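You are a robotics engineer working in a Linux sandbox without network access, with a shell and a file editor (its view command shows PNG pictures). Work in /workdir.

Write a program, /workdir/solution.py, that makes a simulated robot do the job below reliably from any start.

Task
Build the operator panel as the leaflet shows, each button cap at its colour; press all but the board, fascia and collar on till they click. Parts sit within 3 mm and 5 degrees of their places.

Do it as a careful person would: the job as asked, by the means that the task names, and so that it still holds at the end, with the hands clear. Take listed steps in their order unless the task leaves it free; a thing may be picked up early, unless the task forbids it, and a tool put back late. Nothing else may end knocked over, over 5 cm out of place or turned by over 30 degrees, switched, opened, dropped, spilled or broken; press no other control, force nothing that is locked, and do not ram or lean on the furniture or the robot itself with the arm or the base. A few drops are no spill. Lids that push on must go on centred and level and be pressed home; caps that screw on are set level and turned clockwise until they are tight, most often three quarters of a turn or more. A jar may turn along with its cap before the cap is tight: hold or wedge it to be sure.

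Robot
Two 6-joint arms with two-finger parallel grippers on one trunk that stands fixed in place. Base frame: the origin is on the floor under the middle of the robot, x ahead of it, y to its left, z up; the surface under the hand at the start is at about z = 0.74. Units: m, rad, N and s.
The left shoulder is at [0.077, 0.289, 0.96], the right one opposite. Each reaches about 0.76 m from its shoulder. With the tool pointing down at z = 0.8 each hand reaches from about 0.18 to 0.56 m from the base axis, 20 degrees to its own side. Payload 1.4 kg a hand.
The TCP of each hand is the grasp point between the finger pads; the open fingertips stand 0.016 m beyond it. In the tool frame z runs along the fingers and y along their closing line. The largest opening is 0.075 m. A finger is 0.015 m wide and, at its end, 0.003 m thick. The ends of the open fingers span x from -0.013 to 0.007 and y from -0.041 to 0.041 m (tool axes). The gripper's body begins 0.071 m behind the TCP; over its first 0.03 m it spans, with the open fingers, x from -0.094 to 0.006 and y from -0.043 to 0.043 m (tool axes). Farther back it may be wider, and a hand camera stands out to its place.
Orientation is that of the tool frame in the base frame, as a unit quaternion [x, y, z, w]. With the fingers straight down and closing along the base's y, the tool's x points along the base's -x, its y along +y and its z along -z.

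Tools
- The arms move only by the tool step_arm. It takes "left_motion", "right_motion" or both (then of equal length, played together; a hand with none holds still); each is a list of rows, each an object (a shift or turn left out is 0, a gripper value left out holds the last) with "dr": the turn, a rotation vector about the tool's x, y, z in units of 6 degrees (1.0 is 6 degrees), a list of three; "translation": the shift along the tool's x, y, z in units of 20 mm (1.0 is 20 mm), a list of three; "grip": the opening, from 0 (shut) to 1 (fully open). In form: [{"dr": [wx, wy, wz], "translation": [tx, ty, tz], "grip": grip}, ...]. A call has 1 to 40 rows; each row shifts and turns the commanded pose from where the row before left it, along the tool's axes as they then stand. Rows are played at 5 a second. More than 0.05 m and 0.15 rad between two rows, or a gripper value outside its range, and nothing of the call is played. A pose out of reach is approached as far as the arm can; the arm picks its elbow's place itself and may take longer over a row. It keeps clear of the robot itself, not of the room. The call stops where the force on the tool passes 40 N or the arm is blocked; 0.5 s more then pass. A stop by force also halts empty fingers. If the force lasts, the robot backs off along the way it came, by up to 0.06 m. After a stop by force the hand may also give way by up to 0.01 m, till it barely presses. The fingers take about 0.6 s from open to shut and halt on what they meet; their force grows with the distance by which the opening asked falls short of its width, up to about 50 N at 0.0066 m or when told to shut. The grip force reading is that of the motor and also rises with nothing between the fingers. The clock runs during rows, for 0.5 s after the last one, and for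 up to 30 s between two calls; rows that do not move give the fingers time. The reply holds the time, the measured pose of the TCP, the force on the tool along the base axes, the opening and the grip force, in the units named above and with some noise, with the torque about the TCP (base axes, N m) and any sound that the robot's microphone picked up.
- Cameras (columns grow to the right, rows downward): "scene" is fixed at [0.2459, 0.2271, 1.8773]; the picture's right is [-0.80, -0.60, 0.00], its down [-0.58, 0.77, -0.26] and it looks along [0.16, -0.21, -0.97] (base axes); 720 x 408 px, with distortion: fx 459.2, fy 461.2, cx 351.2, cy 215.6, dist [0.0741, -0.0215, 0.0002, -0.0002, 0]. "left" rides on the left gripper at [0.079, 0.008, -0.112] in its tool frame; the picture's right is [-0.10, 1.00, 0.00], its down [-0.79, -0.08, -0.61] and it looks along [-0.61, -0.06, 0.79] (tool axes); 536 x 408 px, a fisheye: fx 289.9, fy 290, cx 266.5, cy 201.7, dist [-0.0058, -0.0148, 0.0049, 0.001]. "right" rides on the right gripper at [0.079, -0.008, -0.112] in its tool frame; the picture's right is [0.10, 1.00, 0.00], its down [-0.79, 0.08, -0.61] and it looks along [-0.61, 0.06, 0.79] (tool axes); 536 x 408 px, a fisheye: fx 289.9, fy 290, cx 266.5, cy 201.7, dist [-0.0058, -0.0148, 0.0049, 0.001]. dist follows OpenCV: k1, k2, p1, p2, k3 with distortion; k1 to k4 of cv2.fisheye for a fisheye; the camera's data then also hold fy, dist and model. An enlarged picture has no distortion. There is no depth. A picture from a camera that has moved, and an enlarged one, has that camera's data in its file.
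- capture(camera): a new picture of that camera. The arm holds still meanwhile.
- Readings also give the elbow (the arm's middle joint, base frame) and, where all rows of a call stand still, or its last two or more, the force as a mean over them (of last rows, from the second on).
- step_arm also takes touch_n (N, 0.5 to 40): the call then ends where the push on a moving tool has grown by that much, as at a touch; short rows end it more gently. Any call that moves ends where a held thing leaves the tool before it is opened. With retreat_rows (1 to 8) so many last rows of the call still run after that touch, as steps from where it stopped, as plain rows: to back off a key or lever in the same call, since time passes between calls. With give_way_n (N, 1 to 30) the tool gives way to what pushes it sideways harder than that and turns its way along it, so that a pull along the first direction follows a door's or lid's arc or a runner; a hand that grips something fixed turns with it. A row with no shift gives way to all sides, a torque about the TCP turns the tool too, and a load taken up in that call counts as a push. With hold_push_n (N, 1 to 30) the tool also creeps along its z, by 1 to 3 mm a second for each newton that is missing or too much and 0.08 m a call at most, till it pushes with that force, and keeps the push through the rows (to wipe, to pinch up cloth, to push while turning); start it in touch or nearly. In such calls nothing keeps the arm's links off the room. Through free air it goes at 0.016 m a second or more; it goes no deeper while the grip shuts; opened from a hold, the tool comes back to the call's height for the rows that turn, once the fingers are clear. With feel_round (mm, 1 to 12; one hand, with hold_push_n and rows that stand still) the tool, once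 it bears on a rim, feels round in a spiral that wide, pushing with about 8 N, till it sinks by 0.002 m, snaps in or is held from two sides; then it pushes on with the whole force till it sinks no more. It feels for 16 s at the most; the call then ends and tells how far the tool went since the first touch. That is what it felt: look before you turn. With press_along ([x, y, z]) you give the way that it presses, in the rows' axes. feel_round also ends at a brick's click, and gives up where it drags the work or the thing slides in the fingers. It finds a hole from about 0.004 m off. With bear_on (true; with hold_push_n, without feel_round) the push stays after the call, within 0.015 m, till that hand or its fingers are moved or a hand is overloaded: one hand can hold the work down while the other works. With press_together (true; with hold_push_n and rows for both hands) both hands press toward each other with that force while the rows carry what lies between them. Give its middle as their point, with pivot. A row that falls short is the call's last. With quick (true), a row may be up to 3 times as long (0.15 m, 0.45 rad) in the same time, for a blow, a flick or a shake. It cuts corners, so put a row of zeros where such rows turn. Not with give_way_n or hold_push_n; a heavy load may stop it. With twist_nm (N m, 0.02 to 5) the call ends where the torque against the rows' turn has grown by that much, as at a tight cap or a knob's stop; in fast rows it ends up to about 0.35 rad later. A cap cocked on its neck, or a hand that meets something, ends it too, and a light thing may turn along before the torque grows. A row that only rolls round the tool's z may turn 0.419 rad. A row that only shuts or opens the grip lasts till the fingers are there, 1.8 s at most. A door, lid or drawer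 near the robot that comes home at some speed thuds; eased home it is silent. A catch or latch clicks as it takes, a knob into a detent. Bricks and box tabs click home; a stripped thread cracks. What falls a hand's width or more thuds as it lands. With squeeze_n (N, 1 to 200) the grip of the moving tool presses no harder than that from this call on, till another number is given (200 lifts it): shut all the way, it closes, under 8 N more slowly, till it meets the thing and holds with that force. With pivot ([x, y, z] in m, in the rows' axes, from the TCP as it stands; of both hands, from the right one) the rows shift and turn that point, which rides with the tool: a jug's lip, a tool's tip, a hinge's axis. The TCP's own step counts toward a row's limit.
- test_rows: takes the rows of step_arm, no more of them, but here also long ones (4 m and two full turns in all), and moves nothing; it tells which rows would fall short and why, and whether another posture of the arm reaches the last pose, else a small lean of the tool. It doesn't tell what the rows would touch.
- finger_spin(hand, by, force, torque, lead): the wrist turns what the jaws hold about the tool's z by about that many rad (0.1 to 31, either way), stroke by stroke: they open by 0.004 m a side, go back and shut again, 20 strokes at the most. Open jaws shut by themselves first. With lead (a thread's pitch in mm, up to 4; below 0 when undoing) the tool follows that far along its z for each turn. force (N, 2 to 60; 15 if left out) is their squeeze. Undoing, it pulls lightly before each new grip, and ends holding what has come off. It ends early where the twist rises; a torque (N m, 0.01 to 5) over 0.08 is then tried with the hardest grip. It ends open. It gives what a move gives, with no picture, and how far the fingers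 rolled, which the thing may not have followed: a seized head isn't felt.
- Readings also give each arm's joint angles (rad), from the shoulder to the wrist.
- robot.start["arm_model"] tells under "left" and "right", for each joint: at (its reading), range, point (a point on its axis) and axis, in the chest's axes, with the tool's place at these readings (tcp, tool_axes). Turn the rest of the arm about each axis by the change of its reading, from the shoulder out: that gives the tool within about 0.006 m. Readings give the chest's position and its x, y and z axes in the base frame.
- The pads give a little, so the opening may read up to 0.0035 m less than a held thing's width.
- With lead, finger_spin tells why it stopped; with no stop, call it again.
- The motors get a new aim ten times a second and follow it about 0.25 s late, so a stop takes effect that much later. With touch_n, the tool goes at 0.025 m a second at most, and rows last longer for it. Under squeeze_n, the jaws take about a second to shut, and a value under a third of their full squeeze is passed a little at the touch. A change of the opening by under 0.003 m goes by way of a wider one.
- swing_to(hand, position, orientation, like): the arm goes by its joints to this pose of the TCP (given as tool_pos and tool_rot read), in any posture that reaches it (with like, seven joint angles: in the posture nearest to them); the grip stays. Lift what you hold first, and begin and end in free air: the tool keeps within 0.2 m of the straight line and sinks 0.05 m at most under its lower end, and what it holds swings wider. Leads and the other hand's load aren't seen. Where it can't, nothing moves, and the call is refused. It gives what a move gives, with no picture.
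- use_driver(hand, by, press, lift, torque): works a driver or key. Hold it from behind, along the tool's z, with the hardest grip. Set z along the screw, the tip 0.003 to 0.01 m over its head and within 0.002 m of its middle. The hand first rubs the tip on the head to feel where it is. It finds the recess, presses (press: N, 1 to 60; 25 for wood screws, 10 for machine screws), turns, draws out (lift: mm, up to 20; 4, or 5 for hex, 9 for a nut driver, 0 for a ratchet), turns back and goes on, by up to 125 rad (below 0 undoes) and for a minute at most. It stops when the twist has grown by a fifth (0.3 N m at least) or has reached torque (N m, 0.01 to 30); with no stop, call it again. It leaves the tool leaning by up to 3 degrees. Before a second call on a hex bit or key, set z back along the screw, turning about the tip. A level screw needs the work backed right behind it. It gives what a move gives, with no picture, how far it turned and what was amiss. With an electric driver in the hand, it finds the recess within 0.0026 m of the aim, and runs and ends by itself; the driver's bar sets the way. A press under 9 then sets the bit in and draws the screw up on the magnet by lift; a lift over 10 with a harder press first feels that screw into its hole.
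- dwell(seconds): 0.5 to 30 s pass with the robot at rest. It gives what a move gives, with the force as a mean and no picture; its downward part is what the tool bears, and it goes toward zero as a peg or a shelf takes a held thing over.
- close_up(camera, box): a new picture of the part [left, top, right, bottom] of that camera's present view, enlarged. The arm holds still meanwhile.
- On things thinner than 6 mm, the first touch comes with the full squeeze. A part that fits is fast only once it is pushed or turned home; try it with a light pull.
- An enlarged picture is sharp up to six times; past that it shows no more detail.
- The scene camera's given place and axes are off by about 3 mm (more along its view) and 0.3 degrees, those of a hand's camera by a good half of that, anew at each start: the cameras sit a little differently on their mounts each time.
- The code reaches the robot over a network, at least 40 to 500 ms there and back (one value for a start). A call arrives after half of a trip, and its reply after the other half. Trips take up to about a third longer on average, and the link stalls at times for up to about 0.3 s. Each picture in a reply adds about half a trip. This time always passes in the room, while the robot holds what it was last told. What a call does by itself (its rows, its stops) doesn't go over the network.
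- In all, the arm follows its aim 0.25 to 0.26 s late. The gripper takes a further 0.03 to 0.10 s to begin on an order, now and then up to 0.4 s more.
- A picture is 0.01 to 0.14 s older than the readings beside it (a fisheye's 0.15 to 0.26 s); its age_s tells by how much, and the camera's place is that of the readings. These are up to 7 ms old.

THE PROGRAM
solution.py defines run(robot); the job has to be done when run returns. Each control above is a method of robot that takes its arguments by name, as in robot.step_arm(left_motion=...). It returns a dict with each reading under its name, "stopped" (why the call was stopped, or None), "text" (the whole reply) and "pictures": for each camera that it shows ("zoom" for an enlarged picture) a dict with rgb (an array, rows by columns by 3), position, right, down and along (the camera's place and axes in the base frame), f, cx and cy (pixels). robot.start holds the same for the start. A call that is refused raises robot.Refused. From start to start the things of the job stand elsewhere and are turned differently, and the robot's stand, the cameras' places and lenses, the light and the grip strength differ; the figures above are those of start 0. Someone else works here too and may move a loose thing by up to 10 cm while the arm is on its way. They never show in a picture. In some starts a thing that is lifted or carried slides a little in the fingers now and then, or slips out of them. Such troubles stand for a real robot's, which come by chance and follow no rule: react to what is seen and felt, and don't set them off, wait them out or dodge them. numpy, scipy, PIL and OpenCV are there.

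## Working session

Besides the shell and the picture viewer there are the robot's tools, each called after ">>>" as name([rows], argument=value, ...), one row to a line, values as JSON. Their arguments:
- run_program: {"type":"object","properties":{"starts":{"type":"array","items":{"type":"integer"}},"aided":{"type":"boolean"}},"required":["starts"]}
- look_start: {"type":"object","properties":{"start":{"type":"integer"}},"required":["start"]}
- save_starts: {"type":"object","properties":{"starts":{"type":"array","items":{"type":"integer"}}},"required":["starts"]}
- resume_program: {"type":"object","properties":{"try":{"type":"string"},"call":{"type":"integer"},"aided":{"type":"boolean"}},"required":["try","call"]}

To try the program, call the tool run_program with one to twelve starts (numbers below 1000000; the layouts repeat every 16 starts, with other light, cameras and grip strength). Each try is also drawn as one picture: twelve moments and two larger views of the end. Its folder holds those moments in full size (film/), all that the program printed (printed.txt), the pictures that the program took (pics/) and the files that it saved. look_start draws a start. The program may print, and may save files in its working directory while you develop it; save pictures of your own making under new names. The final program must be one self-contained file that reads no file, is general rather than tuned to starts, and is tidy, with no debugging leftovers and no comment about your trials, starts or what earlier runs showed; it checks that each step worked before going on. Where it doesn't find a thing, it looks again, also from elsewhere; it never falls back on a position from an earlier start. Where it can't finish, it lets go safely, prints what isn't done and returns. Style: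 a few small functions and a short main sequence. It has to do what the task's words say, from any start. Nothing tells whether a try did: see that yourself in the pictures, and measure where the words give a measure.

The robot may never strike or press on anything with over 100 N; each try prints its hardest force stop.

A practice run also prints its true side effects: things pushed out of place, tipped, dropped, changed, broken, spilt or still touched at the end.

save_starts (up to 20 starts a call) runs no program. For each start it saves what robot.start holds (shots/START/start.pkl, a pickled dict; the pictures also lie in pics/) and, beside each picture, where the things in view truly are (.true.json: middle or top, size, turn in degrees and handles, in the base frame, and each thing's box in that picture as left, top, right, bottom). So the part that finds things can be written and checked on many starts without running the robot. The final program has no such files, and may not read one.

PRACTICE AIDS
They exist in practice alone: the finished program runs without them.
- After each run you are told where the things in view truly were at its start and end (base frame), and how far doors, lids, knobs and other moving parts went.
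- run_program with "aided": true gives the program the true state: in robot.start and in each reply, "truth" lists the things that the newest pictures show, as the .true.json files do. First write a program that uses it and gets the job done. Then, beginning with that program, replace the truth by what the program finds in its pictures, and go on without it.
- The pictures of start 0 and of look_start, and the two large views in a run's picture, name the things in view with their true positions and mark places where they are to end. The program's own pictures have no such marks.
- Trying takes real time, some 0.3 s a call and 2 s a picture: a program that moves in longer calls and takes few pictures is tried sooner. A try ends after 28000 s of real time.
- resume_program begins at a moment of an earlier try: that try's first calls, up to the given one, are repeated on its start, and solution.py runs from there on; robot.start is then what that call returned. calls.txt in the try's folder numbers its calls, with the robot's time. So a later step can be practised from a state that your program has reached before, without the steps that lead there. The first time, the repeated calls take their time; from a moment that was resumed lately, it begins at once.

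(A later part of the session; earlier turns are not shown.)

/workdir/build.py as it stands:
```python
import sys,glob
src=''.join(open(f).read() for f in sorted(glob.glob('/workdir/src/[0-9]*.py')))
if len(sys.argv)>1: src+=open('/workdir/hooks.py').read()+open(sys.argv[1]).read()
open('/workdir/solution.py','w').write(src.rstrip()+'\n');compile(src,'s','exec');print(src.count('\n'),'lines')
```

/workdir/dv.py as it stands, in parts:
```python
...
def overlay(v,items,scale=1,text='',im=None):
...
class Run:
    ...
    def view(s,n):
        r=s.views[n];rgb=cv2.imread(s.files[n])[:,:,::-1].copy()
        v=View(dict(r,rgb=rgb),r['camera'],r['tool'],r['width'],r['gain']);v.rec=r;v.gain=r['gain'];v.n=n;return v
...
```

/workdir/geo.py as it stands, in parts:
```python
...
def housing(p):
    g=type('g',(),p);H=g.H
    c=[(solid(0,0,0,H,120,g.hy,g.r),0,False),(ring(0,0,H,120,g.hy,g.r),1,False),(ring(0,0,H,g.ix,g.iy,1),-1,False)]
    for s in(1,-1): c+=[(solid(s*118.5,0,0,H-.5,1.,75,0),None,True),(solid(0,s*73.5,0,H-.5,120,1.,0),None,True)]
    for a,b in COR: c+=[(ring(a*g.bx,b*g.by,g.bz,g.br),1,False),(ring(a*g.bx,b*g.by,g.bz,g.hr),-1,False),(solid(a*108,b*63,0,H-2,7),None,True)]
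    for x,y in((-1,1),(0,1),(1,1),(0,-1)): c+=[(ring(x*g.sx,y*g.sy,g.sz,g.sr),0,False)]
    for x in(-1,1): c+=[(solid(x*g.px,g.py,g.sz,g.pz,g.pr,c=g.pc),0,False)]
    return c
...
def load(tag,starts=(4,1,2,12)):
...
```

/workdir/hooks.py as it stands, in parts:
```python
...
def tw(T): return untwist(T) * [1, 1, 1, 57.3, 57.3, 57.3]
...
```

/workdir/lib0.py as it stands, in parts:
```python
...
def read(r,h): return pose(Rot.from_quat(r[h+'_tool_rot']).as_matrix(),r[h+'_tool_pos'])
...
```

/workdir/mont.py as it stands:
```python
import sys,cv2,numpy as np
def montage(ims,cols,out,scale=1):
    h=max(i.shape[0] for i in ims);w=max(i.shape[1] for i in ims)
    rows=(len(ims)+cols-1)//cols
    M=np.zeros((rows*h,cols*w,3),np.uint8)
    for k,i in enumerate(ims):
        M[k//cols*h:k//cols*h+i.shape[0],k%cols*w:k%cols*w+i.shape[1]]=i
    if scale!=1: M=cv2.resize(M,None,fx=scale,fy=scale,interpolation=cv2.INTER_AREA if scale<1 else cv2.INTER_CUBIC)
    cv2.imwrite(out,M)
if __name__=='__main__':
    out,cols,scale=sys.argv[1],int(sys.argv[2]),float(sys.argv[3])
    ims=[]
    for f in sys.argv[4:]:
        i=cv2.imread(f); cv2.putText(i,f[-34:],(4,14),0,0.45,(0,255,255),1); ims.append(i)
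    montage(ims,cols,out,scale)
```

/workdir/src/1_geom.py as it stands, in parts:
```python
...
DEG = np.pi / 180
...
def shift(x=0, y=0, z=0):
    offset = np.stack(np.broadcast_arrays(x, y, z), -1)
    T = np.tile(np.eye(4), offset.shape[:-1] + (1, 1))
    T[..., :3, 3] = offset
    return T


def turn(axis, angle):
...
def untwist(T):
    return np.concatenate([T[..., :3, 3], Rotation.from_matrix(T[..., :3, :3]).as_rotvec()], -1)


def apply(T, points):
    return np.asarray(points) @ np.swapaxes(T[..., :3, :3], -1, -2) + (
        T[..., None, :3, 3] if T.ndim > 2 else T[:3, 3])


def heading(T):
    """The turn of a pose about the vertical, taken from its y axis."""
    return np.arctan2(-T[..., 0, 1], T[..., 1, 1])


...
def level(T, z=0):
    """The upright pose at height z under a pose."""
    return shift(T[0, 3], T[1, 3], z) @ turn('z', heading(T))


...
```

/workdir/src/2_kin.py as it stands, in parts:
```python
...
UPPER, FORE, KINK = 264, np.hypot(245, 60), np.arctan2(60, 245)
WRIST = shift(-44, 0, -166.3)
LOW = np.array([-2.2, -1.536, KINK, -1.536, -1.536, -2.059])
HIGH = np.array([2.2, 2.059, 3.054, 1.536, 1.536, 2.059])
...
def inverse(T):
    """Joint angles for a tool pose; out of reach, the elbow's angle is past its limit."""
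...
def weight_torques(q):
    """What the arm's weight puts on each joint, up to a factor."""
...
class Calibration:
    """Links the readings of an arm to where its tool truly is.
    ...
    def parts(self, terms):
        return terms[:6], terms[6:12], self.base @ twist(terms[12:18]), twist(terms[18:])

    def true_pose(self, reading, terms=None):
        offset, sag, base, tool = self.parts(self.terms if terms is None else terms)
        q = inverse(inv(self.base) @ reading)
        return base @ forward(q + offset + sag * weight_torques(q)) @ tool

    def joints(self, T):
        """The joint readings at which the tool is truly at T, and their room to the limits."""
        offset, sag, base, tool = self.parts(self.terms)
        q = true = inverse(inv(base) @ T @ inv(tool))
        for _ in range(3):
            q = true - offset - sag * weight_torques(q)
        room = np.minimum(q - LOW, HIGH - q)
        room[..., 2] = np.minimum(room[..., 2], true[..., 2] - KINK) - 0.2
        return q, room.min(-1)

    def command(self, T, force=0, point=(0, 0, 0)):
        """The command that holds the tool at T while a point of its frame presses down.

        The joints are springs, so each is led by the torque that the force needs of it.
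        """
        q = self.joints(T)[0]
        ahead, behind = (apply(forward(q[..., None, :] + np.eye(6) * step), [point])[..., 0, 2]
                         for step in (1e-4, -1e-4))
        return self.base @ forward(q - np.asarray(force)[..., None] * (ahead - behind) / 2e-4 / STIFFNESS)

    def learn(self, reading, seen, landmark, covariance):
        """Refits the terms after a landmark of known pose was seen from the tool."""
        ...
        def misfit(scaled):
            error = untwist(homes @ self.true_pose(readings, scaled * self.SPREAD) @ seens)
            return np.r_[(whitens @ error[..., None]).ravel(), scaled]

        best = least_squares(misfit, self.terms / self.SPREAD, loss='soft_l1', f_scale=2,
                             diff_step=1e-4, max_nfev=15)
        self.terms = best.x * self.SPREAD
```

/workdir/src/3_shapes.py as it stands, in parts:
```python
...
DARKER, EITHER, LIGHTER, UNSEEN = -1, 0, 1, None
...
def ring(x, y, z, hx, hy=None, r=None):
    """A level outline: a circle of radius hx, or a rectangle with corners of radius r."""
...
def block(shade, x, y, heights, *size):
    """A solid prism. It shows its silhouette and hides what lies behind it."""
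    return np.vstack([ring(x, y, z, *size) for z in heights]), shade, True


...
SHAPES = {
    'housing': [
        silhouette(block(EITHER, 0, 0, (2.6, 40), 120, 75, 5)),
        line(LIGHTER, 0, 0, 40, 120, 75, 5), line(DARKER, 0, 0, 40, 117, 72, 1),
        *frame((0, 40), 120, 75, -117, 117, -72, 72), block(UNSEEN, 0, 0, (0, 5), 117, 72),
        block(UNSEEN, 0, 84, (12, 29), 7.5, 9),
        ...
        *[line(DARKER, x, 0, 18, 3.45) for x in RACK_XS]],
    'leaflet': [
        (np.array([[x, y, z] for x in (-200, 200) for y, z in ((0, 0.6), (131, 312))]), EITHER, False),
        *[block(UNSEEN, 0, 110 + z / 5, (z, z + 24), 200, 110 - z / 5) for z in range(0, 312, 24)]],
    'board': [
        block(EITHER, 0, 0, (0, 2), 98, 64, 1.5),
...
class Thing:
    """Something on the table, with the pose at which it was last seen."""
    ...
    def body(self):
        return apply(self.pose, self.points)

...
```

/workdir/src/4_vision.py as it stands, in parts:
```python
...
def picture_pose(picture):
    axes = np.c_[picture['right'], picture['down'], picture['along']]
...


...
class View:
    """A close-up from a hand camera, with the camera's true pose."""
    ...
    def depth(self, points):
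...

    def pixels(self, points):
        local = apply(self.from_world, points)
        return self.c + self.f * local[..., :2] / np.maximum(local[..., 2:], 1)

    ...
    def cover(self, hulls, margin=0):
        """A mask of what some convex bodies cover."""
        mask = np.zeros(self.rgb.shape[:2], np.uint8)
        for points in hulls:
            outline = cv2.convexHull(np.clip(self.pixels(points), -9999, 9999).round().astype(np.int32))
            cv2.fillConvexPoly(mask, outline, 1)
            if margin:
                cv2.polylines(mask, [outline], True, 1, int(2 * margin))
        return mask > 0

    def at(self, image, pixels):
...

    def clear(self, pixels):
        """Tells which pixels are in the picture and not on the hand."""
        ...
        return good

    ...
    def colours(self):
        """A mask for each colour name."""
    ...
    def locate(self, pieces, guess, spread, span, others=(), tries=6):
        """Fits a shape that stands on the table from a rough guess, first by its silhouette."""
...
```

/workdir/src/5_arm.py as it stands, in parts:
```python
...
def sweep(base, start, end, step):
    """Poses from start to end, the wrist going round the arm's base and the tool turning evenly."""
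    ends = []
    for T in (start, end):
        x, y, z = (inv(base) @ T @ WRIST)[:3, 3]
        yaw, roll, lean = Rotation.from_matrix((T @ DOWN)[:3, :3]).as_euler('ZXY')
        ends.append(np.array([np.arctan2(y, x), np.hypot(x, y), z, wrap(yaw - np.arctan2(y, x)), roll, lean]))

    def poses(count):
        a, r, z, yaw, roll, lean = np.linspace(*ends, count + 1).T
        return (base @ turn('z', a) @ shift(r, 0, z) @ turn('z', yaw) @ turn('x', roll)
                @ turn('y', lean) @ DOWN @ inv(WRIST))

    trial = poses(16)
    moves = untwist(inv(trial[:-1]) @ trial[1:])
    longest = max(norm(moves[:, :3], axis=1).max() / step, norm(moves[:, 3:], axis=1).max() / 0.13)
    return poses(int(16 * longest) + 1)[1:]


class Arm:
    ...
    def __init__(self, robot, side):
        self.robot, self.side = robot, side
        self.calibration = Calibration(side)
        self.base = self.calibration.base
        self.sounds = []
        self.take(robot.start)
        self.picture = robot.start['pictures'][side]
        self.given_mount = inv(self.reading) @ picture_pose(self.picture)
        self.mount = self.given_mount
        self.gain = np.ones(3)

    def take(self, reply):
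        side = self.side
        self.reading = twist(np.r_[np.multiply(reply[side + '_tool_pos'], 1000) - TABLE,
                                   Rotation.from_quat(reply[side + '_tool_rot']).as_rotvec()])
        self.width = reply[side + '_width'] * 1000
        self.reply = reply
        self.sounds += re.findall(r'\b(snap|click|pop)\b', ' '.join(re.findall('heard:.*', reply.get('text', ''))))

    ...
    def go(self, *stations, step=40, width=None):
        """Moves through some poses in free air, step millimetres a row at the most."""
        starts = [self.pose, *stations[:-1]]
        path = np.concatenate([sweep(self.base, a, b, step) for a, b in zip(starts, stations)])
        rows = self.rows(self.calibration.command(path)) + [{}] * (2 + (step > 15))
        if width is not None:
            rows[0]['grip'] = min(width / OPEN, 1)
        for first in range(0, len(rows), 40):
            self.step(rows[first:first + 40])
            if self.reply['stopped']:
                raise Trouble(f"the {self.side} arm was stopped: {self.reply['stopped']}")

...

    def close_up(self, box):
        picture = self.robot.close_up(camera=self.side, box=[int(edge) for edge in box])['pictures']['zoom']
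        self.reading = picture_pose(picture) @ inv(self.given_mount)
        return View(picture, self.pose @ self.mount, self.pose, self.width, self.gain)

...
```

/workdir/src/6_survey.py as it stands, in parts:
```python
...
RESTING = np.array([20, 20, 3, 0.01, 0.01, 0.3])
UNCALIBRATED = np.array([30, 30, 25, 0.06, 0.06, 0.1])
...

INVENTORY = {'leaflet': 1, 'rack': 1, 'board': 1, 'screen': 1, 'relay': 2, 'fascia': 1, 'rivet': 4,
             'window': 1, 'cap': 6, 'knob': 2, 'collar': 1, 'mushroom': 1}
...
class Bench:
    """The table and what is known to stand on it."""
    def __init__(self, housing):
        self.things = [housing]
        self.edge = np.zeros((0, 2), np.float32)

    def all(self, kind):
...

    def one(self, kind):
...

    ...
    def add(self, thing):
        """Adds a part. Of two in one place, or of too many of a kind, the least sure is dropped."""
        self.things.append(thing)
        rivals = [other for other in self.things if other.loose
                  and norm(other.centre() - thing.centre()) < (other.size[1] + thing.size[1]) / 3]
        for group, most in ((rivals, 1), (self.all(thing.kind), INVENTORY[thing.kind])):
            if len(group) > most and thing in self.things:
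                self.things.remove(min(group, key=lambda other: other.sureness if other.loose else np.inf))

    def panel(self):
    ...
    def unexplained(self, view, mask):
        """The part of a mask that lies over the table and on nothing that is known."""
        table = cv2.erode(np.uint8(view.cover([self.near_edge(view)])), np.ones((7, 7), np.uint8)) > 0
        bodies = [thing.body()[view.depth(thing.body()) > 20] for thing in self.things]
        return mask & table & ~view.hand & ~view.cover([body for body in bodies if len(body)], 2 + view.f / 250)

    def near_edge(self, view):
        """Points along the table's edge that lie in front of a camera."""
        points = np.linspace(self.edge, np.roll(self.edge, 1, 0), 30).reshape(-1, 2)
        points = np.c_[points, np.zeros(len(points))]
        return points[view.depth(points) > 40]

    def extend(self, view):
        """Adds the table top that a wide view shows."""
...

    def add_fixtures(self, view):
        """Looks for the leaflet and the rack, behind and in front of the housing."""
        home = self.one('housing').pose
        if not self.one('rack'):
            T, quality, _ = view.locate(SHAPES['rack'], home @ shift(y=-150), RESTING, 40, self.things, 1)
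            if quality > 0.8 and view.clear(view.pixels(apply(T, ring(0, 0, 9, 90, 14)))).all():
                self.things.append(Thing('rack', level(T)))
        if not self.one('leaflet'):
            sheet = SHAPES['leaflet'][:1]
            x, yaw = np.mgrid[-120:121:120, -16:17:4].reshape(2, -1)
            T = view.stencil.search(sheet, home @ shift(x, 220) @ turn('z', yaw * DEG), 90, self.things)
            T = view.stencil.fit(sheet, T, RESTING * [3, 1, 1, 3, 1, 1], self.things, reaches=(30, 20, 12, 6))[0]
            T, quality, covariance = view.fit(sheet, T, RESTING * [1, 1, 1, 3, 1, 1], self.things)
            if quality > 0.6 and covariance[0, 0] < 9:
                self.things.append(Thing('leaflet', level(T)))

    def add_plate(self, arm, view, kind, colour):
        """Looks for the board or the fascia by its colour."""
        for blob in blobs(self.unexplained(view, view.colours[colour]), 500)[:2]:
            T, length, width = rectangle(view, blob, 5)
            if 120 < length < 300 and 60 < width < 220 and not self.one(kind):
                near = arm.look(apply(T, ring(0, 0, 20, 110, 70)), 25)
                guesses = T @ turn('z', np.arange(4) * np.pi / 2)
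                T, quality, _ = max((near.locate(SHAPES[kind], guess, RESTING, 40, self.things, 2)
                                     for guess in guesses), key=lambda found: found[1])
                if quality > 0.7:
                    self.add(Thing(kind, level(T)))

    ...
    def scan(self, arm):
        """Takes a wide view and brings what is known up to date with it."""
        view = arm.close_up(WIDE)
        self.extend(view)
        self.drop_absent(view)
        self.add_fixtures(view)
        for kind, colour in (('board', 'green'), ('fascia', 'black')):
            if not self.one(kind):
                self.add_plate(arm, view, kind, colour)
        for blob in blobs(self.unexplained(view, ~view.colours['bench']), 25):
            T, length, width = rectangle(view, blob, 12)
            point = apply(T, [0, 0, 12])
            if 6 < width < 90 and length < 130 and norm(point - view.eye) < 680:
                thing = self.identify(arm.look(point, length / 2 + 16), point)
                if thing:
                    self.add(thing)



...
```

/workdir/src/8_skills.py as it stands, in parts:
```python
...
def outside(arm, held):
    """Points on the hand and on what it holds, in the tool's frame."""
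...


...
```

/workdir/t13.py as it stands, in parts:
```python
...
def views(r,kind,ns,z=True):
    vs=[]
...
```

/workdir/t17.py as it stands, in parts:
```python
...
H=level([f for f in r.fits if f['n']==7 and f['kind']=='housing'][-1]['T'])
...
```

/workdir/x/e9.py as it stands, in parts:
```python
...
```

```bash
cd /workdir && cat >> t17.py <<'EOF'
c=Calibration('right')
for s in S[:-1]: c.learn(*s)
off,sag,base,tool=c.parts(c.terms)
for a,b,_,_ in S:
    qr=inverse(inv(c.base)@a);qt=inverse(inv(base)@H@inv(b)@inv(tool));print(qr,(qt-qr-off-sag*weight_torques(qr))*57.3,(H@inv(b)-c.true_pose(a))[:3,3])
EOF
python t17.py | tail -8; python - <<'EOF'
import sys;sys.path.insert(0,'/workdir')
from dv import *
r=Run('019_start21')
for f in r.fits:
    if f['n']==82: print(f['kind'],f['q'],f['T0'][:3,3],f['T'][:3,3],f['caller'])
print(r.views[82]['f'],r.views[82]['cx'],r.views[82]['cy'],r.calls[81])
print(r.calls[79])
EOF
```

```text
[ 0.52  0.35  1.15  1.38  0.   -0.  ] [ 0.02  1.16 -2.08  1.35  0.04 -0.09] [1.6  1.18 1.75]
[ 1.03  0.84  0.7   1.26 -0.39 -0.71] [ 0.01 -0.32  0.76 -0.54 -0.13 -0.13] [ 0.2  -0.19 -0.62]
[ 1.02  0.55  1.62  0.53 -0.45 -0.65] [ 0.14  0.14 -0.15  0.1  -0.2  -0.2 ] [-0.39  0.65 -0.3 ]
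[ 0.59  0.42  1.51  1.15 -0.1  -0.62] [ 0.05  0.    0.08 -0.13 -0.03 -0.08] [-0.01  0.34 -0.39]
[0.5  0.49 1.65 0.55 0.07 0.1 ] [ 0.01  0.01 -0.11  0.14 -0.02  0.08] [ 0.04 -0.02  0.34]
[ 0.69 -0.07  2.44  0.16  0.14  0.16] [-0.35  0.05 -0.28  0.38  0.3   0.2 ] [ 1.02 -0.88  0.65]
[0.65 0.41 1.52 1.16 0.17 0.89] [ 0.05 -0.08  0.06  0.04 -0.05  0.07] [-0.38 -0.1   0.27]
[0.49 1.11 0.55 1.34 0.29 0.88] [-0.04 -0.7  -2.64 -0.65  0.07  0.18] [11.67  5.48 19.33]
None 0.961352657004831 [481.27  28.52  -0.  ] [486.89  45.57 -21.16] locate
housing 0.9933065595716198 [486.89  45.57 -21.16] [486.93  45.93 -22.08] locate
436.6 308.4 447.1 (82, 'close_up', {'camera': 'right', 'box': [118, 0, 382, 238]}, {'stopped': None, 'text': '1.51 times; it has an f, cx and cy of its own', '1.51 times; it has an f, cx and cy of its own': ''})
(80, 'close_up', {'camera': 'right', 'box': [37, 46, 209, 238]}, {'stopped': None, 'text': '1.84 times; it has an f, cx and cy of its own', '1.84 times; it has an f, cx and cy of its own': ''})
```

```bash
cd /workdir && cat > x/e10.py <<'EOF'
def experiment(R):
    R.n=81
    d=pickle.load(open('/workdir/runs/019_start21/rec.pkl','rb'));v0=[v for v in d['views'] if v['n']==82][0];T0=[f for f in d['fits'] if f['n']==82][-1]['T']
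    rel=inv(v0['camera'])@T0
    def shot():
        p=R.close_up(camera='right',box=[118,0,382,238])['pictures']['zoom'];C=picture_pose(p)
        v=View(p,C,C@inv(inv(v0['tool'])@v0['camera']),75,v0['gain']);T,q,_=v.locate(SHAPES['housing'],level(C@rel),UNCALIBRATED,40)
        print('  cam',C[:3,3],'q%.2f'%q,tw(T),'rel',tw(inv(rel)@inv(C)@T))
    for k in range(3): shot()
    r=R.dwell(seconds=2);print(r['right_joint angles']);shot()
    for t in (0.5,0.5,-1):
        r=R.step_arm(right_motion=[{'translation':[0,0,-t]},{},{},{}]);print(r['right_joint angles']);shot()
EOF
python build.py x/e10.py
```

```text
1435 lines
```

>>> resume_program(try="019_start21", call=81)

```text
start 21: the program ran to its end; ended at 114 s after 11 calls; force stops 0; side effects: none; picture: runs/020_start21/film.png
truly, at the start (base frame, m): green circuit board middle [0.637, 0.398, 0.767], turned 44.0 degrees; black fascia middle [0.647, -0.313, 0.747], turned 11.0 degrees; yellow collar middle [0.338, -0.382, 0.744], turned -8.0 degrees; orange relay middle [0.658, 0.135, 0.749], turned -15.0 degrees; orange relay middle [0.313, 0.108, 0.749], turned -95.0 degrees; blue screen middle [0.364, 0.371, 0.747], turned 119.0 degrees; grey push rivet middle [0.569, 0.196, 0.753], turned -159.0 degrees; grey push rivet middle [0.531, 0.248, 0.753], turned -180.0 degrees; grey push rivet middle [0.565, -0.142, 0.753], turned -55.0 degrees; grey push rivet middle [0.4, -0.056, 0.753], turned 162.0 degrees; white glass window middle [0.414, 0.239, 0.747], turned -81.0 degrees; green button cap middle [0.325, -0.293, 0.748], turned 142.0 degrees; blue button cap middle [0.486, -0.307, 0.748], turned 46.0 degrees; white button cap middle [0.343, -0.084, 0.748], turned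 -41.0 degrees; orange button cap middle [0.446, -0.175, 0.748], turned 52.0 degrees; yellow button cap middle [0.433, -0.304, 0.748], turned -142.0 degrees
truly, at the end (base frame, m): green circuit board middle [0.637, 0.398, 0.767], turned 44.0 degrees; black fascia middle [0.647, -0.313, 0.747], turned 11.0 degrees; yellow collar middle [0.338, -0.382, 0.744], turned -8.0 degrees; orange relay middle [0.658, 0.135, 0.749], turned -15.0 degrees; orange relay middle [0.313, 0.108, 0.749], turned -95.0 degrees; blue screen middle [0.364, 0.371, 0.747], turned 119.0 degrees; grey push rivet middle [0.569, 0.196, 0.753], turned -159.0 degrees; grey push rivet middle [0.531, 0.248, 0.753], turned -180.0 degrees; grey push rivet middle [0.565, -0.142, 0.753], turned -55.0 degrees; grey push rivet middle [0.4, -0.056, 0.753], turned 162.0 degrees; white glass window middle [0.414, 0.239, 0.747], turned -81.0 degrees; green button cap middle [0.325, -0.293, 0.748], turned 142.0 degrees; blue button cap middle [0.486, -0.307, 0.748], turned 46.0 degrees; white button cap middle [0.343, -0.084, 0.748], turned -41.0 degrees; orange button cap middle [0.446, -0.175, 0.748], turned 52.0 degrees; yellow button cap middle [0.433, -0.304, 0.748], turned -142.0 degrees
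  cam [ 499.1 -157.6  212.7] q0.99 [486.24  27.28 -23.41  -7.53   3.47 -88.74] rel [-0.71  1.25  1.21  0.26  0.11 -0.01]
  cam [ 499.1 -157.6  212.6] q0.99 [498.23  34.12 -13.7   -5.54   3.   -88.81] rel [-6.85 12.1  12.81  1.86  1.08  0.  ]
  cam [ 498.4 -158.   211.2] q0.98 [507.95  39.63  -5.66  -3.94   2.6  -88.87] rel [-12.75  22.54  24.69   3.5    2.02   0.01]
[0.487, 1.103, 0.0, 0.574, 1.339, 1.281, -0.883]
  cam [ 498.3 -158.1  211.2] q0.98 [510.59  41.15  -3.25  -3.47   2.48 -88.88] rel [-14.21  25.03  27.56   3.9    2.24   0.02]
[0.483, 1.108, 0.0, 0.546, 1.358, 1.281, -0.888]
  cam [ 499.5 -159.6  215.7] q0.99 [511.22  41.01  -2.95  -3.48   2.49 -88.91] rel [-15.32  24.    22.69   3.58   2.11  -0.03]
[0.478, 1.11, 0.0, 0.501, 1.396, 1.281, -0.894]
  cam [ 500.3 -162.4  226.2] q0.99 [511.84  41.75  -2.52  -3.47   2.47 -88.91] rel [-18.91  23.76  12.16   3.24   1.99  -0.02]
[0.483, 1.075, 0.0, 0.613, 1.3, 1.281, -0.888]
  cam [ 500.9 -159.3  214.5] q0.99 [509.72  43.06  -3.45  -3.59   2.45 -88.63] rel [-14.9   16.68  20.04   2.28   1.4    0.21]
calls 92 real 16 wait 15
```

```bash
cd /workdir
python - <<'EOF'
def sub(p,*pairs):
    s=open(p).read()
    for a,b in pairs:
        assert s.count(a)==1,(p,a,s.count(a))
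        s=s.replace(a,b)
    open(p,'w').write(s)
open('ed.py','w').write('''def sub(p,*pairs):
    p='/workdir/'+p;s=open(p).read()
    for a,b in pairs:
        assert s.count(a)==1,(p,a,s.count(a))
        s=s.replace(a,b)
    open(p,'w').write(s)
''')
sub('src/2_kin.py',
('''        q = self.joints(T)[0]
''','''        q = np.clip(self.joints(T)[0], LOW, HIGH)
'''),
("LOW = np.array([-2.2, -1.536, KINK, ","LOW = np.array([-2.2, -1.536, KINK + 0.15, "),
("np.minimum(room[..., 2], true[..., 2] - KINK) - 0.2","np.minimum(room[..., 2], true[..., 2] - LOW[2]) - 0.05"),
('''            return np.r_[(whitens @ error[..., None]).ravel(), scaled]

        best = least_squares(misfit, self.terms / self.SPREAD, loss='soft_l1', f_scale=2,
                             diff_step=1e-4, max_nfev=15)
        self.terms = best.x * self.SPREAD
''','''            error = (whitens @ error[..., None])[..., 0]
            return np.r_[(error / (1 + (error ** 2).sum(1, keepdims=True) / 16) ** 0.3).ravel(), scaled]

        self.terms = least_squares(misfit, self.terms / self.SPREAD, max_nfev=30).x * self.SPREAD
'''))
sub('src/5_arm.py',
('''    longest = max(norm(moves[:, :3], axis=1).max() / step, norm(moves[:, 3:], axis=1).max() / 0.13)
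''','''    bends = abs(np.diff(np.clip(inverse(inv(base) @ trial), LOW, HIGH), axis=0))
    longest = max(norm(moves[:, :3], axis=1).max() / step, norm(moves[:, 3:], axis=1).max() / 0.13, bends.max() / 0.17)
'''),
('''        self.take(robot.start)
        self.picture = robot.start['pictures'][side]
''','''        self.take(robot.dwell(seconds=1))
        self.picture = robot.capture(camera=side)['pictures'][side]
'''),
("        self.reply = reply\n","        self.reply, self.at_rest = reply, False\n"),
("+ [{}] * (2 + (step > 15))","+ [{}]"),
('''    def close_up(self, box):
''','''    def come_to_rest(self):
        """Waits till the arm has stood still for longer than a picture takes to arrive."""
        for _ in range(5):
            if not self.at_rest:
                before = self.reading
                self.take(self.robot.dwell(seconds=0.5))
                self.at_rest = norm((self.reading - before)[:3, 3]) < 4

    def close_up(self, box):
        self.come_to_rest()
'''))
sub('src/6_survey.py',
('''        for group, most in ((rivals, 1), (self.all(thing.kind), INVENTORY[thing.kind])):
            if len(group) > most and thing in self.things:
                self.things.remove(min(group, key=lambda other: other.sureness if other.loose else np.inf))
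''','''        crowd = rivals if len(rivals) > 1 else self.all(thing.kind)
        if len(rivals) > 1 or len(crowd) > INVENTORY[thing.kind]:
            self.things.remove(min(crowd, key=lambda other: other.sureness if other.loose else np.inf))
'''))
EOF
python t17.py | tail -16 | head -8
python - <<'EOF'
import sys;sys.path.insert(0,'/workdir')
from dv import *
import time
for name in ('019_start18','019_start19','019_start22'):
  d=pickle.loads(list(Run(name).d['snaps'].values())[0])
  for a in d['arms']:
    S=a['sights'];E=[];t=time.time()
    for i in range(len(S)):
        c=Calibration(a['side']);c.terms=a['terms'];c.sights=[s for j,s in enumerate(S) if j!=i];r,s,h,w=c.sights.pop();c.learn(r,s,inv(h),inv(w.T@w)-np.diag(np.square([0.3, 0.3, 0.3, 0.002, 0.002, 0.002])))
        r,s,h,w=S[i];E.append(untwist(h@c.true_pose(r)@s)*[1,1,1,57,57,57])
    print(name,a['side'],np.sqrt(np.mean(np.square(E),0)),abs(c.terms/c.SPREAD).max().round(1),'%.1f'%(time.time()-t))
EOF
```

```text
[[ -0.02   0.36  -0.29   0.46   0.14   0.06]
 [ -0.42  -0.48   0.49  -0.21  -0.03   0.17]
 [  0.35   0.41  -0.22  -0.13   0.14   0.14]
 [  0.45  -0.45   0.27  -0.04  -0.03   0.02]
 [ -0.24   0.2    0.03   0.08   0.04  -0.04]
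 [ -1.06  -0.35  -0.47   0.26   0.05   0.06]
 [ -0.02   0.72  -0.14   0.01   0.03  -0.12]
 [ 10.4  -19.53 -20.7   -3.43  -1.97  -0.15]]
019_start18 left [1.39 1.   0.87 0.19 0.1  0.13] 1.3 0.6
019_start18 right [1.11 1.95 1.54 0.22 0.17 0.15] 1.6 1.2
019_start19 left [1.58 1.14 0.72 0.12 0.19 0.16] 0.9 0.9
019_start19 right [0.86 0.35 0.3  0.1  0.05 0.09] 0.8 0.4
019_start22 left [0.68 1.15 0.89 0.17 0.11 0.14] 1.5 0.6
019_start22 right [0.67 1.   0.39 0.11 0.12 0.11] 1.0 0.4
```

```bash
cd /workdir && sed -i 's/\[:3, 3\]) < 4$/[:3, 3]) < 2/' src/5_arm.py && python build.py x/e9.py && python - <<'EOF'
import sys;sys.path.insert(0,'/workdir')
from dv import *
ims=[]
for name in sorted(glob.glob('runs/019_*')):
    r=Run(name[5:])
    if 'snaps' not in r.d: continue
    d=pickle.loads(list(r.d['snaps'].values())[0]);P={t['kind']:t['pose'] for t in d['things']}
    L=inv(P['housing'])@P['leaflet'];K=inv(P['housing'])@P['rack'];print(name,L[:2,3],'%.1f'%(heading(L)/DEG),K[:2,3],'%.1f'%(heading(K)/DEG))
    ns=[n for n,v in r.views.items() if v['caller'].startswith('scan')]
    for n in (ns[0],[n for n in ns if r.views[n]['side']=='right'][0]):
        v=r.view(n);ims.append(overlay(v,[(SHAPES['leaflet'][:1],P['leaflet'])],text='%s %d'%(name[-2:],n)))
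montage(ims,5,'v/a.png',.7)
EOF
```

```text
1442 lines
runs/019_start16 [-140.01  182.81] -2.4 [  -0.1  -150.47] 0.1
runs/019_start17 [-21.1  230.59] 10.3 [   0.36 -151.12] -0.1
runs/019_start18 [ 40.35 218.43] -4.7 [   0.39 -150.33] 0.2
runs/019_start19 [ 20.72 227.44] 6.8 [   1.65 -151.68] -0.1
runs/019_start20 [-16.93 193.96] 3.6 [   0.94 -152.24] -0.1
runs/019_start22 [-118.84  262.81] -10.8 [  -0.9  -150.51] 0.1
runs/019_start23 [-96.29 200.87] 1.5 [  -0.28 -150.01] 0.0
```

View /workdir/v/a.png

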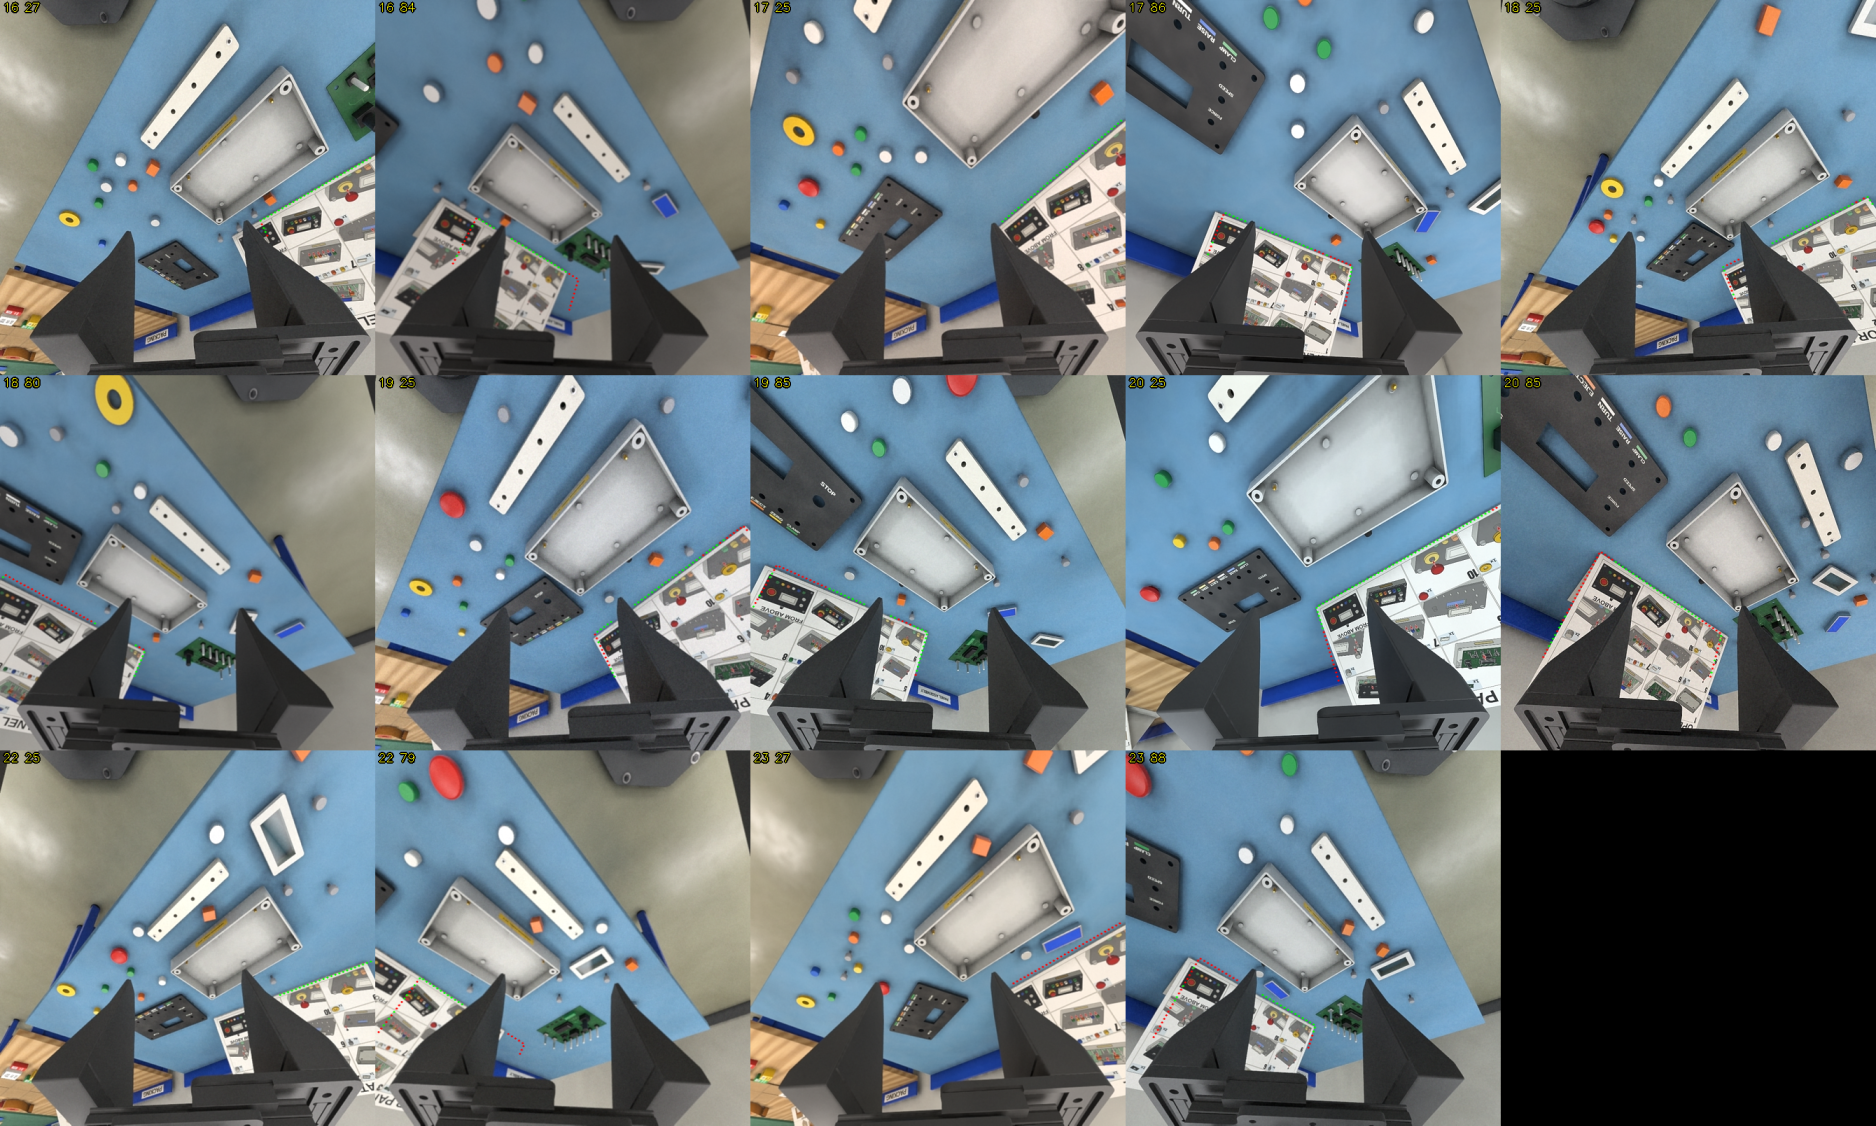

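```bash
cd /workdir && python - <<'EOF'
from ed import sub
s=open('src/6_survey.py').read()
a=s.index("    def add_fixtures(self, view):");b=s.index("    def add_plate(")
s=s[:a]+'''    def add_rack(self, view):
        """Looks for the rack in front of the housing."""
        guess = self.one('housing').pose @ shift(y=-150)
        T, quality, _ = view.locate(SHAPES['rack'], guess, RESTING, 40, self.things, 1)
        if quality > 0.8 and view.clear(view.pixels(apply(T, ring(0, 0, 9, 90, 14)))).all():
            self.things.append(Thing('rack', level(T)))

    def place_leaflet(self, view):
        """Lets a view vote for the poses of the leaflet that have paper inside and table outside."""
        table = cv2.GaussianBlur(np.float32(view.colours['bench']) - view.colours['white'], (0, 0), 1)
        table[view.cover([view.in_front(thing.body()) for thing in self.things if thing.kind != 'leaflet'])] = 0
        for sign, margin in ((-1, -5), (1, 5)):
            rim = [(x, -margin, max(-2.4 * margin, 0)) for x in range(-190, 191, 38)]
            rim += [(side * (200 + margin), 0.42 * z, z) for side in (-1, 1) for z in range(5, 80, 12)]
            pixels = view.pixels(apply(self.stands, rim))
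            self.votes += sign * (view.at(table, pixels) * view.clear(pixels)).sum(1)
        self.one('leaflet').pose = self.stands[self.votes.argmax()]

'''+s[b:]
open('src/6_survey.py','w').write(s)
sub('src/6_survey.py',
('''        self.things = [housing]
''','''        x, y, yaw = np.mgrid[-150:151:8, 130:300:5, -14:15:1.5].reshape(3, -1)
        self.stands = housing.pose @ shift(x, y) @ turn('z', yaw * DEG)
        self.votes = np.zeros(len(x))
        self.things = [housing, Thing('leaflet', self.stands[0])]
'''),
('''        self.add_fixtures(view)
''','''        self.place_leaflet(view)
        if not self.one('rack'):
            self.add_rack(view)
'''),
("INVENTORY = {'leaflet': 1, ","INVENTORY = {"),
('''        bodies = [thing.body()[view.depth(thing.body()) > 20] for thing in self.things]
        return mask & table & ~view.hand & ~view.cover([body for body in bodies if len(body)], 2 + view.f / 250)
''','''        known = view.cover([view.in_front(thing.body()) for thing in self.things], 2 + view.f / 250)
        return mask & table & ~view.hand & ~known
'''),
('''        table = cv2.erode(np.uint8(view.cover([self.near_edge(view)])), np.ones((7, 7), np.uint8)) > 0
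''','''        edge = np.linspace(self.edge, np.roll(self.edge, 1, 0), 30).reshape(-1, 2)
        table = view.cover([view.in_front(np.c_[edge, np.zeros(len(edge))])])
        table = cv2.erode(np.uint8(table), np.ones((7, 7), np.uint8)) > 0
'''),
('''    def near_edge(self, view):
        """Points along the table's edge that lie in front of a camera."""
        points = np.linspace(self.edge, np.roll(self.edge, 1, 0), 30).reshape(-1, 2)
        points = np.c_[points, np.zeros(len(points))]
        return points[view.depth(points) > 40]

''',''))
sub('src/4_vision.py',
('''    def pixels(self, points):''','''    def in_front(self, points):
        return points[self.depth(points) > 30]

    def pixels(self, points):'''),
("        for points in hulls:\n","        for points in filter(len, hulls):\n"))
EOF
cat > t20.py <<'EOF'
from dv import *
import time
ims=[]
for name in sorted(glob.glob('runs/019_*')):
    r=Run(name[5:])
    if 'snaps' not in r.d: continue
    d=pickle.loads(list(r.d['snaps'].values())[0]);P={t['kind']:t['pose'] for t in d['things']};B=Bench(Thing('housing',P['housing']));o=[];t0=time.time()
    ns=[n for n,v in r.views.items() if v['caller'].startswith('scan')]
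    for n in ns:
        B.place_leaflet(r.view(n));L=inv(P['housing'])@B.one('leaflet').pose;o.append('%.0f,%.0f,%.0f'%(*L[:2,3],heading(L)/DEG))
    print(name[-2:],' '.join(o[:12]),'%.1f'%((time.time()-t0)/len(ns)))
    n=[n for n in ns if r.views[n]['side']=='right'][0];ims.append(overlay(r.view(n),[(SHAPES['leaflet'][:1],B.one('leaflet').pose)],text='%s %d'%(name[-2:],n)))
montage(ims,4,'v/a.png',.7)
EOF
python t20.py
```

```text
16 -54,170,-0 -54,175,-2 -54,175,-2 -54,175,-2 -54,175,-2 -54,170,-0 -54,170,-0 -54,170,-0 -54,170,-0 -54,170,-0 -54,170,-0 -54,170,-0 0.1
17 58,245,13 -22,230,9 -22,230,9 -22,230,9 -22,230,9 -22,230,9 -22,230,10 -22,230,10 -22,230,10 -22,230,10 -22,230,10 -22,230,10 0.1
18 58,220,-2 58,220,-2 58,220,-2 58,220,-2 58,220,-2 58,220,-2 42,215,-5 58,220,-1 66,220,1 66,220,1 66,220,1 66,220,1 0.1
19 34,230,8 34,225,8 34,225,8 34,225,8 34,225,8 34,225,8 42,230,10 42,230,10 42,230,10 42,230,10 42,230,10 42,230,10 0.1
20 -14,190,5 -14,190,5 -14,190,5 -22,185,4 -22,185,4 -22,185,4 -14,190,5 -14,190,5 -14,190,5 -14,190,5 -14,190,5 -14,190,5 0.1
22 2,225,-11 2,220,-9 2,220,-9 2,220,-9 2,220,-9 2,220,-9 2,220,-9 2,220,-9 10,225,-8 10,225,-8 10,225,-8 10,225,-8 0.1
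23 -62,205,-1 -78,205,4 -102,205,1 -102,205,1 -102,205,1 -102,200,-1 -102,205,1 -102,205,1 -102,205,1 -102,205,1 -102,205,1 -102,205,1 0.1
```

```bash
cd /workdir && python - <<'EOF'
from ed import sub
sub('src/6_survey.py',
('''        for sign, margin in ((-1, -5), (1, 5)):
            rim = [(x, -margin, max(-2.4 * margin, 0)) for x in range(-190, 191, 38)]
            rim += [(side * (200 + margin), 0.42 * z, z) for side in (-1, 1) for z in range(5, 80, 12)]
            pixels = view.pixels(apply(self.stands, rim))
            self.votes += sign * (view.at(table, pixels) * view.clear(pixels)).sum(1)
''','''        for margin in (-15, -4, 4, 15):
            rim = [(x, abs(margin) * (0.42 if margin < 0 else -1), max(-margin, 0)) for x in range(-180, 181, 40)]
            rim += [(side * (200 + 2 * margin), 0.42 * z, z) for side in (-1, 1) for z in range(8, 80, 12)]
            pixels = view.pixels(apply(self.stands, rim))
            self.votes += np.sign(margin) * (view.at(table, pixels) * view.clear(pixels)).sum(1)
'''),
("np.float32(view.colours['bench']) - view.colours['white']","np.float32(view.colours['bench']) - 0.5"))
EOF
python t20.py
```

```text
16 -54,175,-4 -54,175,-2 -62,175,-4 -62,175,-4 -62,175,-4 -62,175,-4 -54,175,-2 -54,175,-2 -54,175,-2 -54,175,-2 -54,175,-2 -54,175,-2 0.2
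17 -30,235,10 -22,235,10 -30,235,10 -30,235,10 -22,235,10 -22,235,10 -22,235,10 -22,235,10 -22,235,10 -22,235,10 -22,235,10 -22,235,10 0.2
18 58,225,-2 58,225,-2 58,225,-2 58,225,-2 58,225,-2 58,225,-2 34,225,-4 42,225,-2 42,225,-2 42,225,-2 42,225,-2 42,225,-2 0.2
19 42,235,8 42,235,8 10,230,7 42,235,8 42,235,8 42,235,8 18,230,8 42,235,8 42,235,8 42,235,8 42,235,8 42,235,8 0.2
20 -14,190,4 -14,195,4 -22,190,4 -22,190,4 -22,190,4 -14,190,4 -14,190,4 -14,190,4 -14,190,4 -14,190,4 -14,190,4 -14,190,4 0.2
22 2,230,-11 10,230,-11 -14,235,-11 -14,235,-11 -14,235,-11 -14,235,-11 -14,235,-11 -14,235,-11 -14,235,-11 -14,235,-11 -14,235,-11 -14,235,-11 0.2
23 -46,210,2 -78,210,2 -102,210,2 -94,210,2 -94,210,2 -94,210,2 -94,210,2 -78,210,2 -78,210,2 -78,210,2 -78,210,2 -78,210,2 0.2
```

View /workdir/v/a.png

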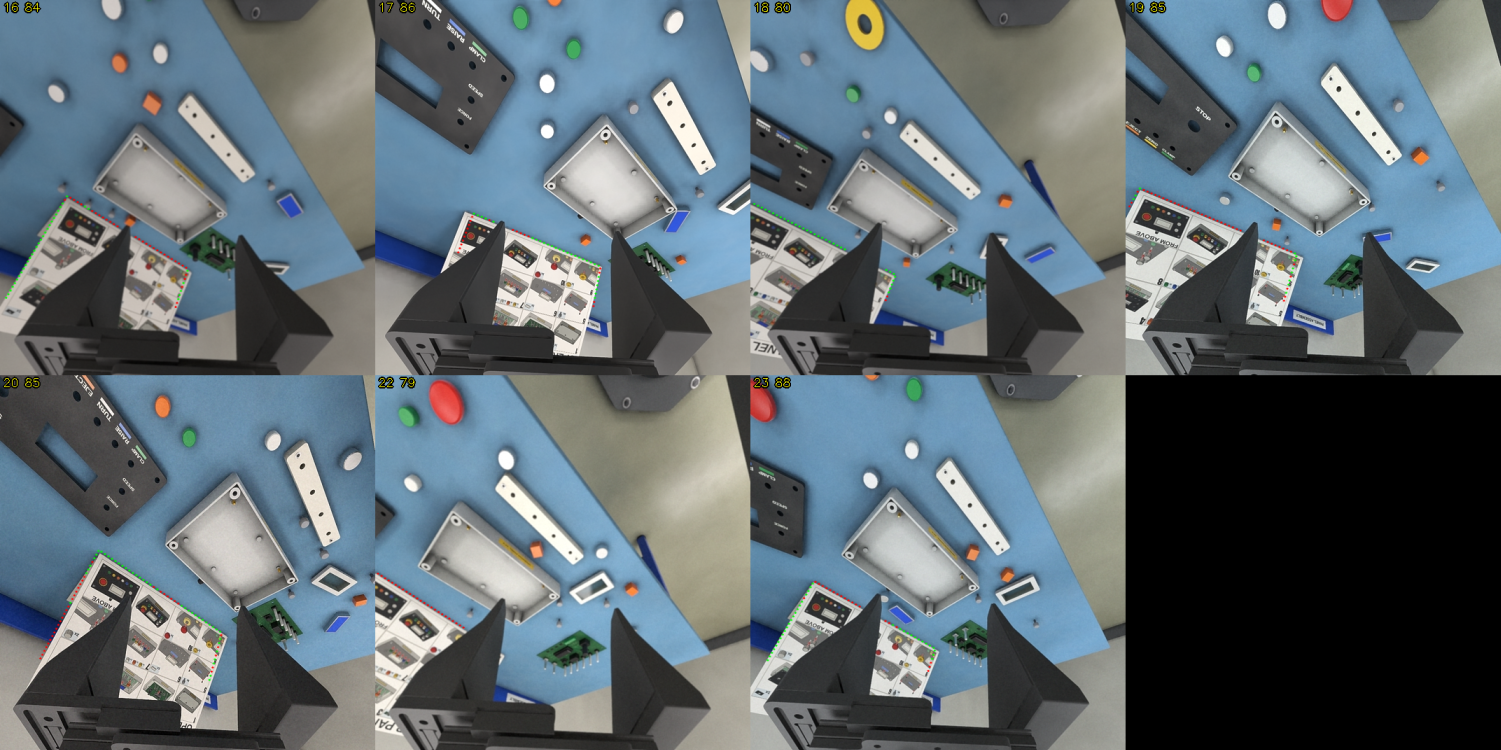

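```bash
cd /workdir && sed -i 's/side \* (200 + 2/side * (210 + 2/' src/6_survey.py && sed -i 's/for x in (-200, 200) for y, z/for x in (-210, 210) for y, z/; s/(z, z + 24), 200, 110/(z, z + 24), 210, 110/' src/3_shapes.py && python t20.py | cut -c1-150 && python - <<'EOF'
from ed import sub
sub('src/3_shapes.py',("""    'leaflet': [
        (np.array([[x, y, z] for x in (-210, 210) for y, z in ((0, 0.6), (131, 312))]), EITHER, False),
        *[block(UNSEEN, 0, 110 + z / 5, (z, z + 24), 210, 110 - z / 5) for z in range(0, 312, 24)]],
""","""    'leaflet': [block(UNSEEN, 0, 108 + z / 5, (z, z + 24), 214, 112 - z / 5) for z in range(0, 312, 24)],
"""))
EOF
python build.py x/e9.py
```

```text
16 -70,175,-2 -70,175,-4 -70,175,-4 -70,175,-4 -70,175,-4 -70,175,-4 -62,175,-2 -62,175,-2 -62,175,-2 -62,175,-2 -62,175,-2 -62,175,-2 0.2
17 58,250,12 -14,235,10 -14,235,10 -22,235,10 -14,235,10 -14,235,10 -14,235,10 -14,235,10 -14,235,10 -14,235,10 -14,235,10 -14,235,10 0.2
18 50,225,-2 50,225,-2 42,225,-4 42,225,-4 42,225,-4 42,225,-4 50,225,-2 50,225,-2 50,225,-2 50,225,-2 50,225,-2 50,225,-2 0.2
19 34,235,10 26,230,8 26,230,8 26,230,8 26,230,8 26,230,8 26,230,8 26,230,8 34,235,8 26,230,8 26,230,8 26,230,8 0.2
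20 -30,190,4 -30,190,4 -30,190,4 -30,190,4 -30,190,4 -30,190,4 -30,190,4 -30,190,4 -22,190,5 -22,190,5 -22,190,5 -22,190,5 0.2
22 -6,230,-11 -6,230,-11 -6,230,-11 -6,230,-11 -6,230,-11 -6,230,-11 -6,235,-11 2,230,-9 2,230,-9 2,230,-9 2,230,-9 2,230,-9 0.2
23 -62,210,2 -86,210,2 -86,210,2 -86,210,2 -86,210,2 -86,210,2 -86,210,2 -86,210,2 -86,210,2 -86,210,2 -86,210,2 -86,210,2 0.2
1446 lines
```

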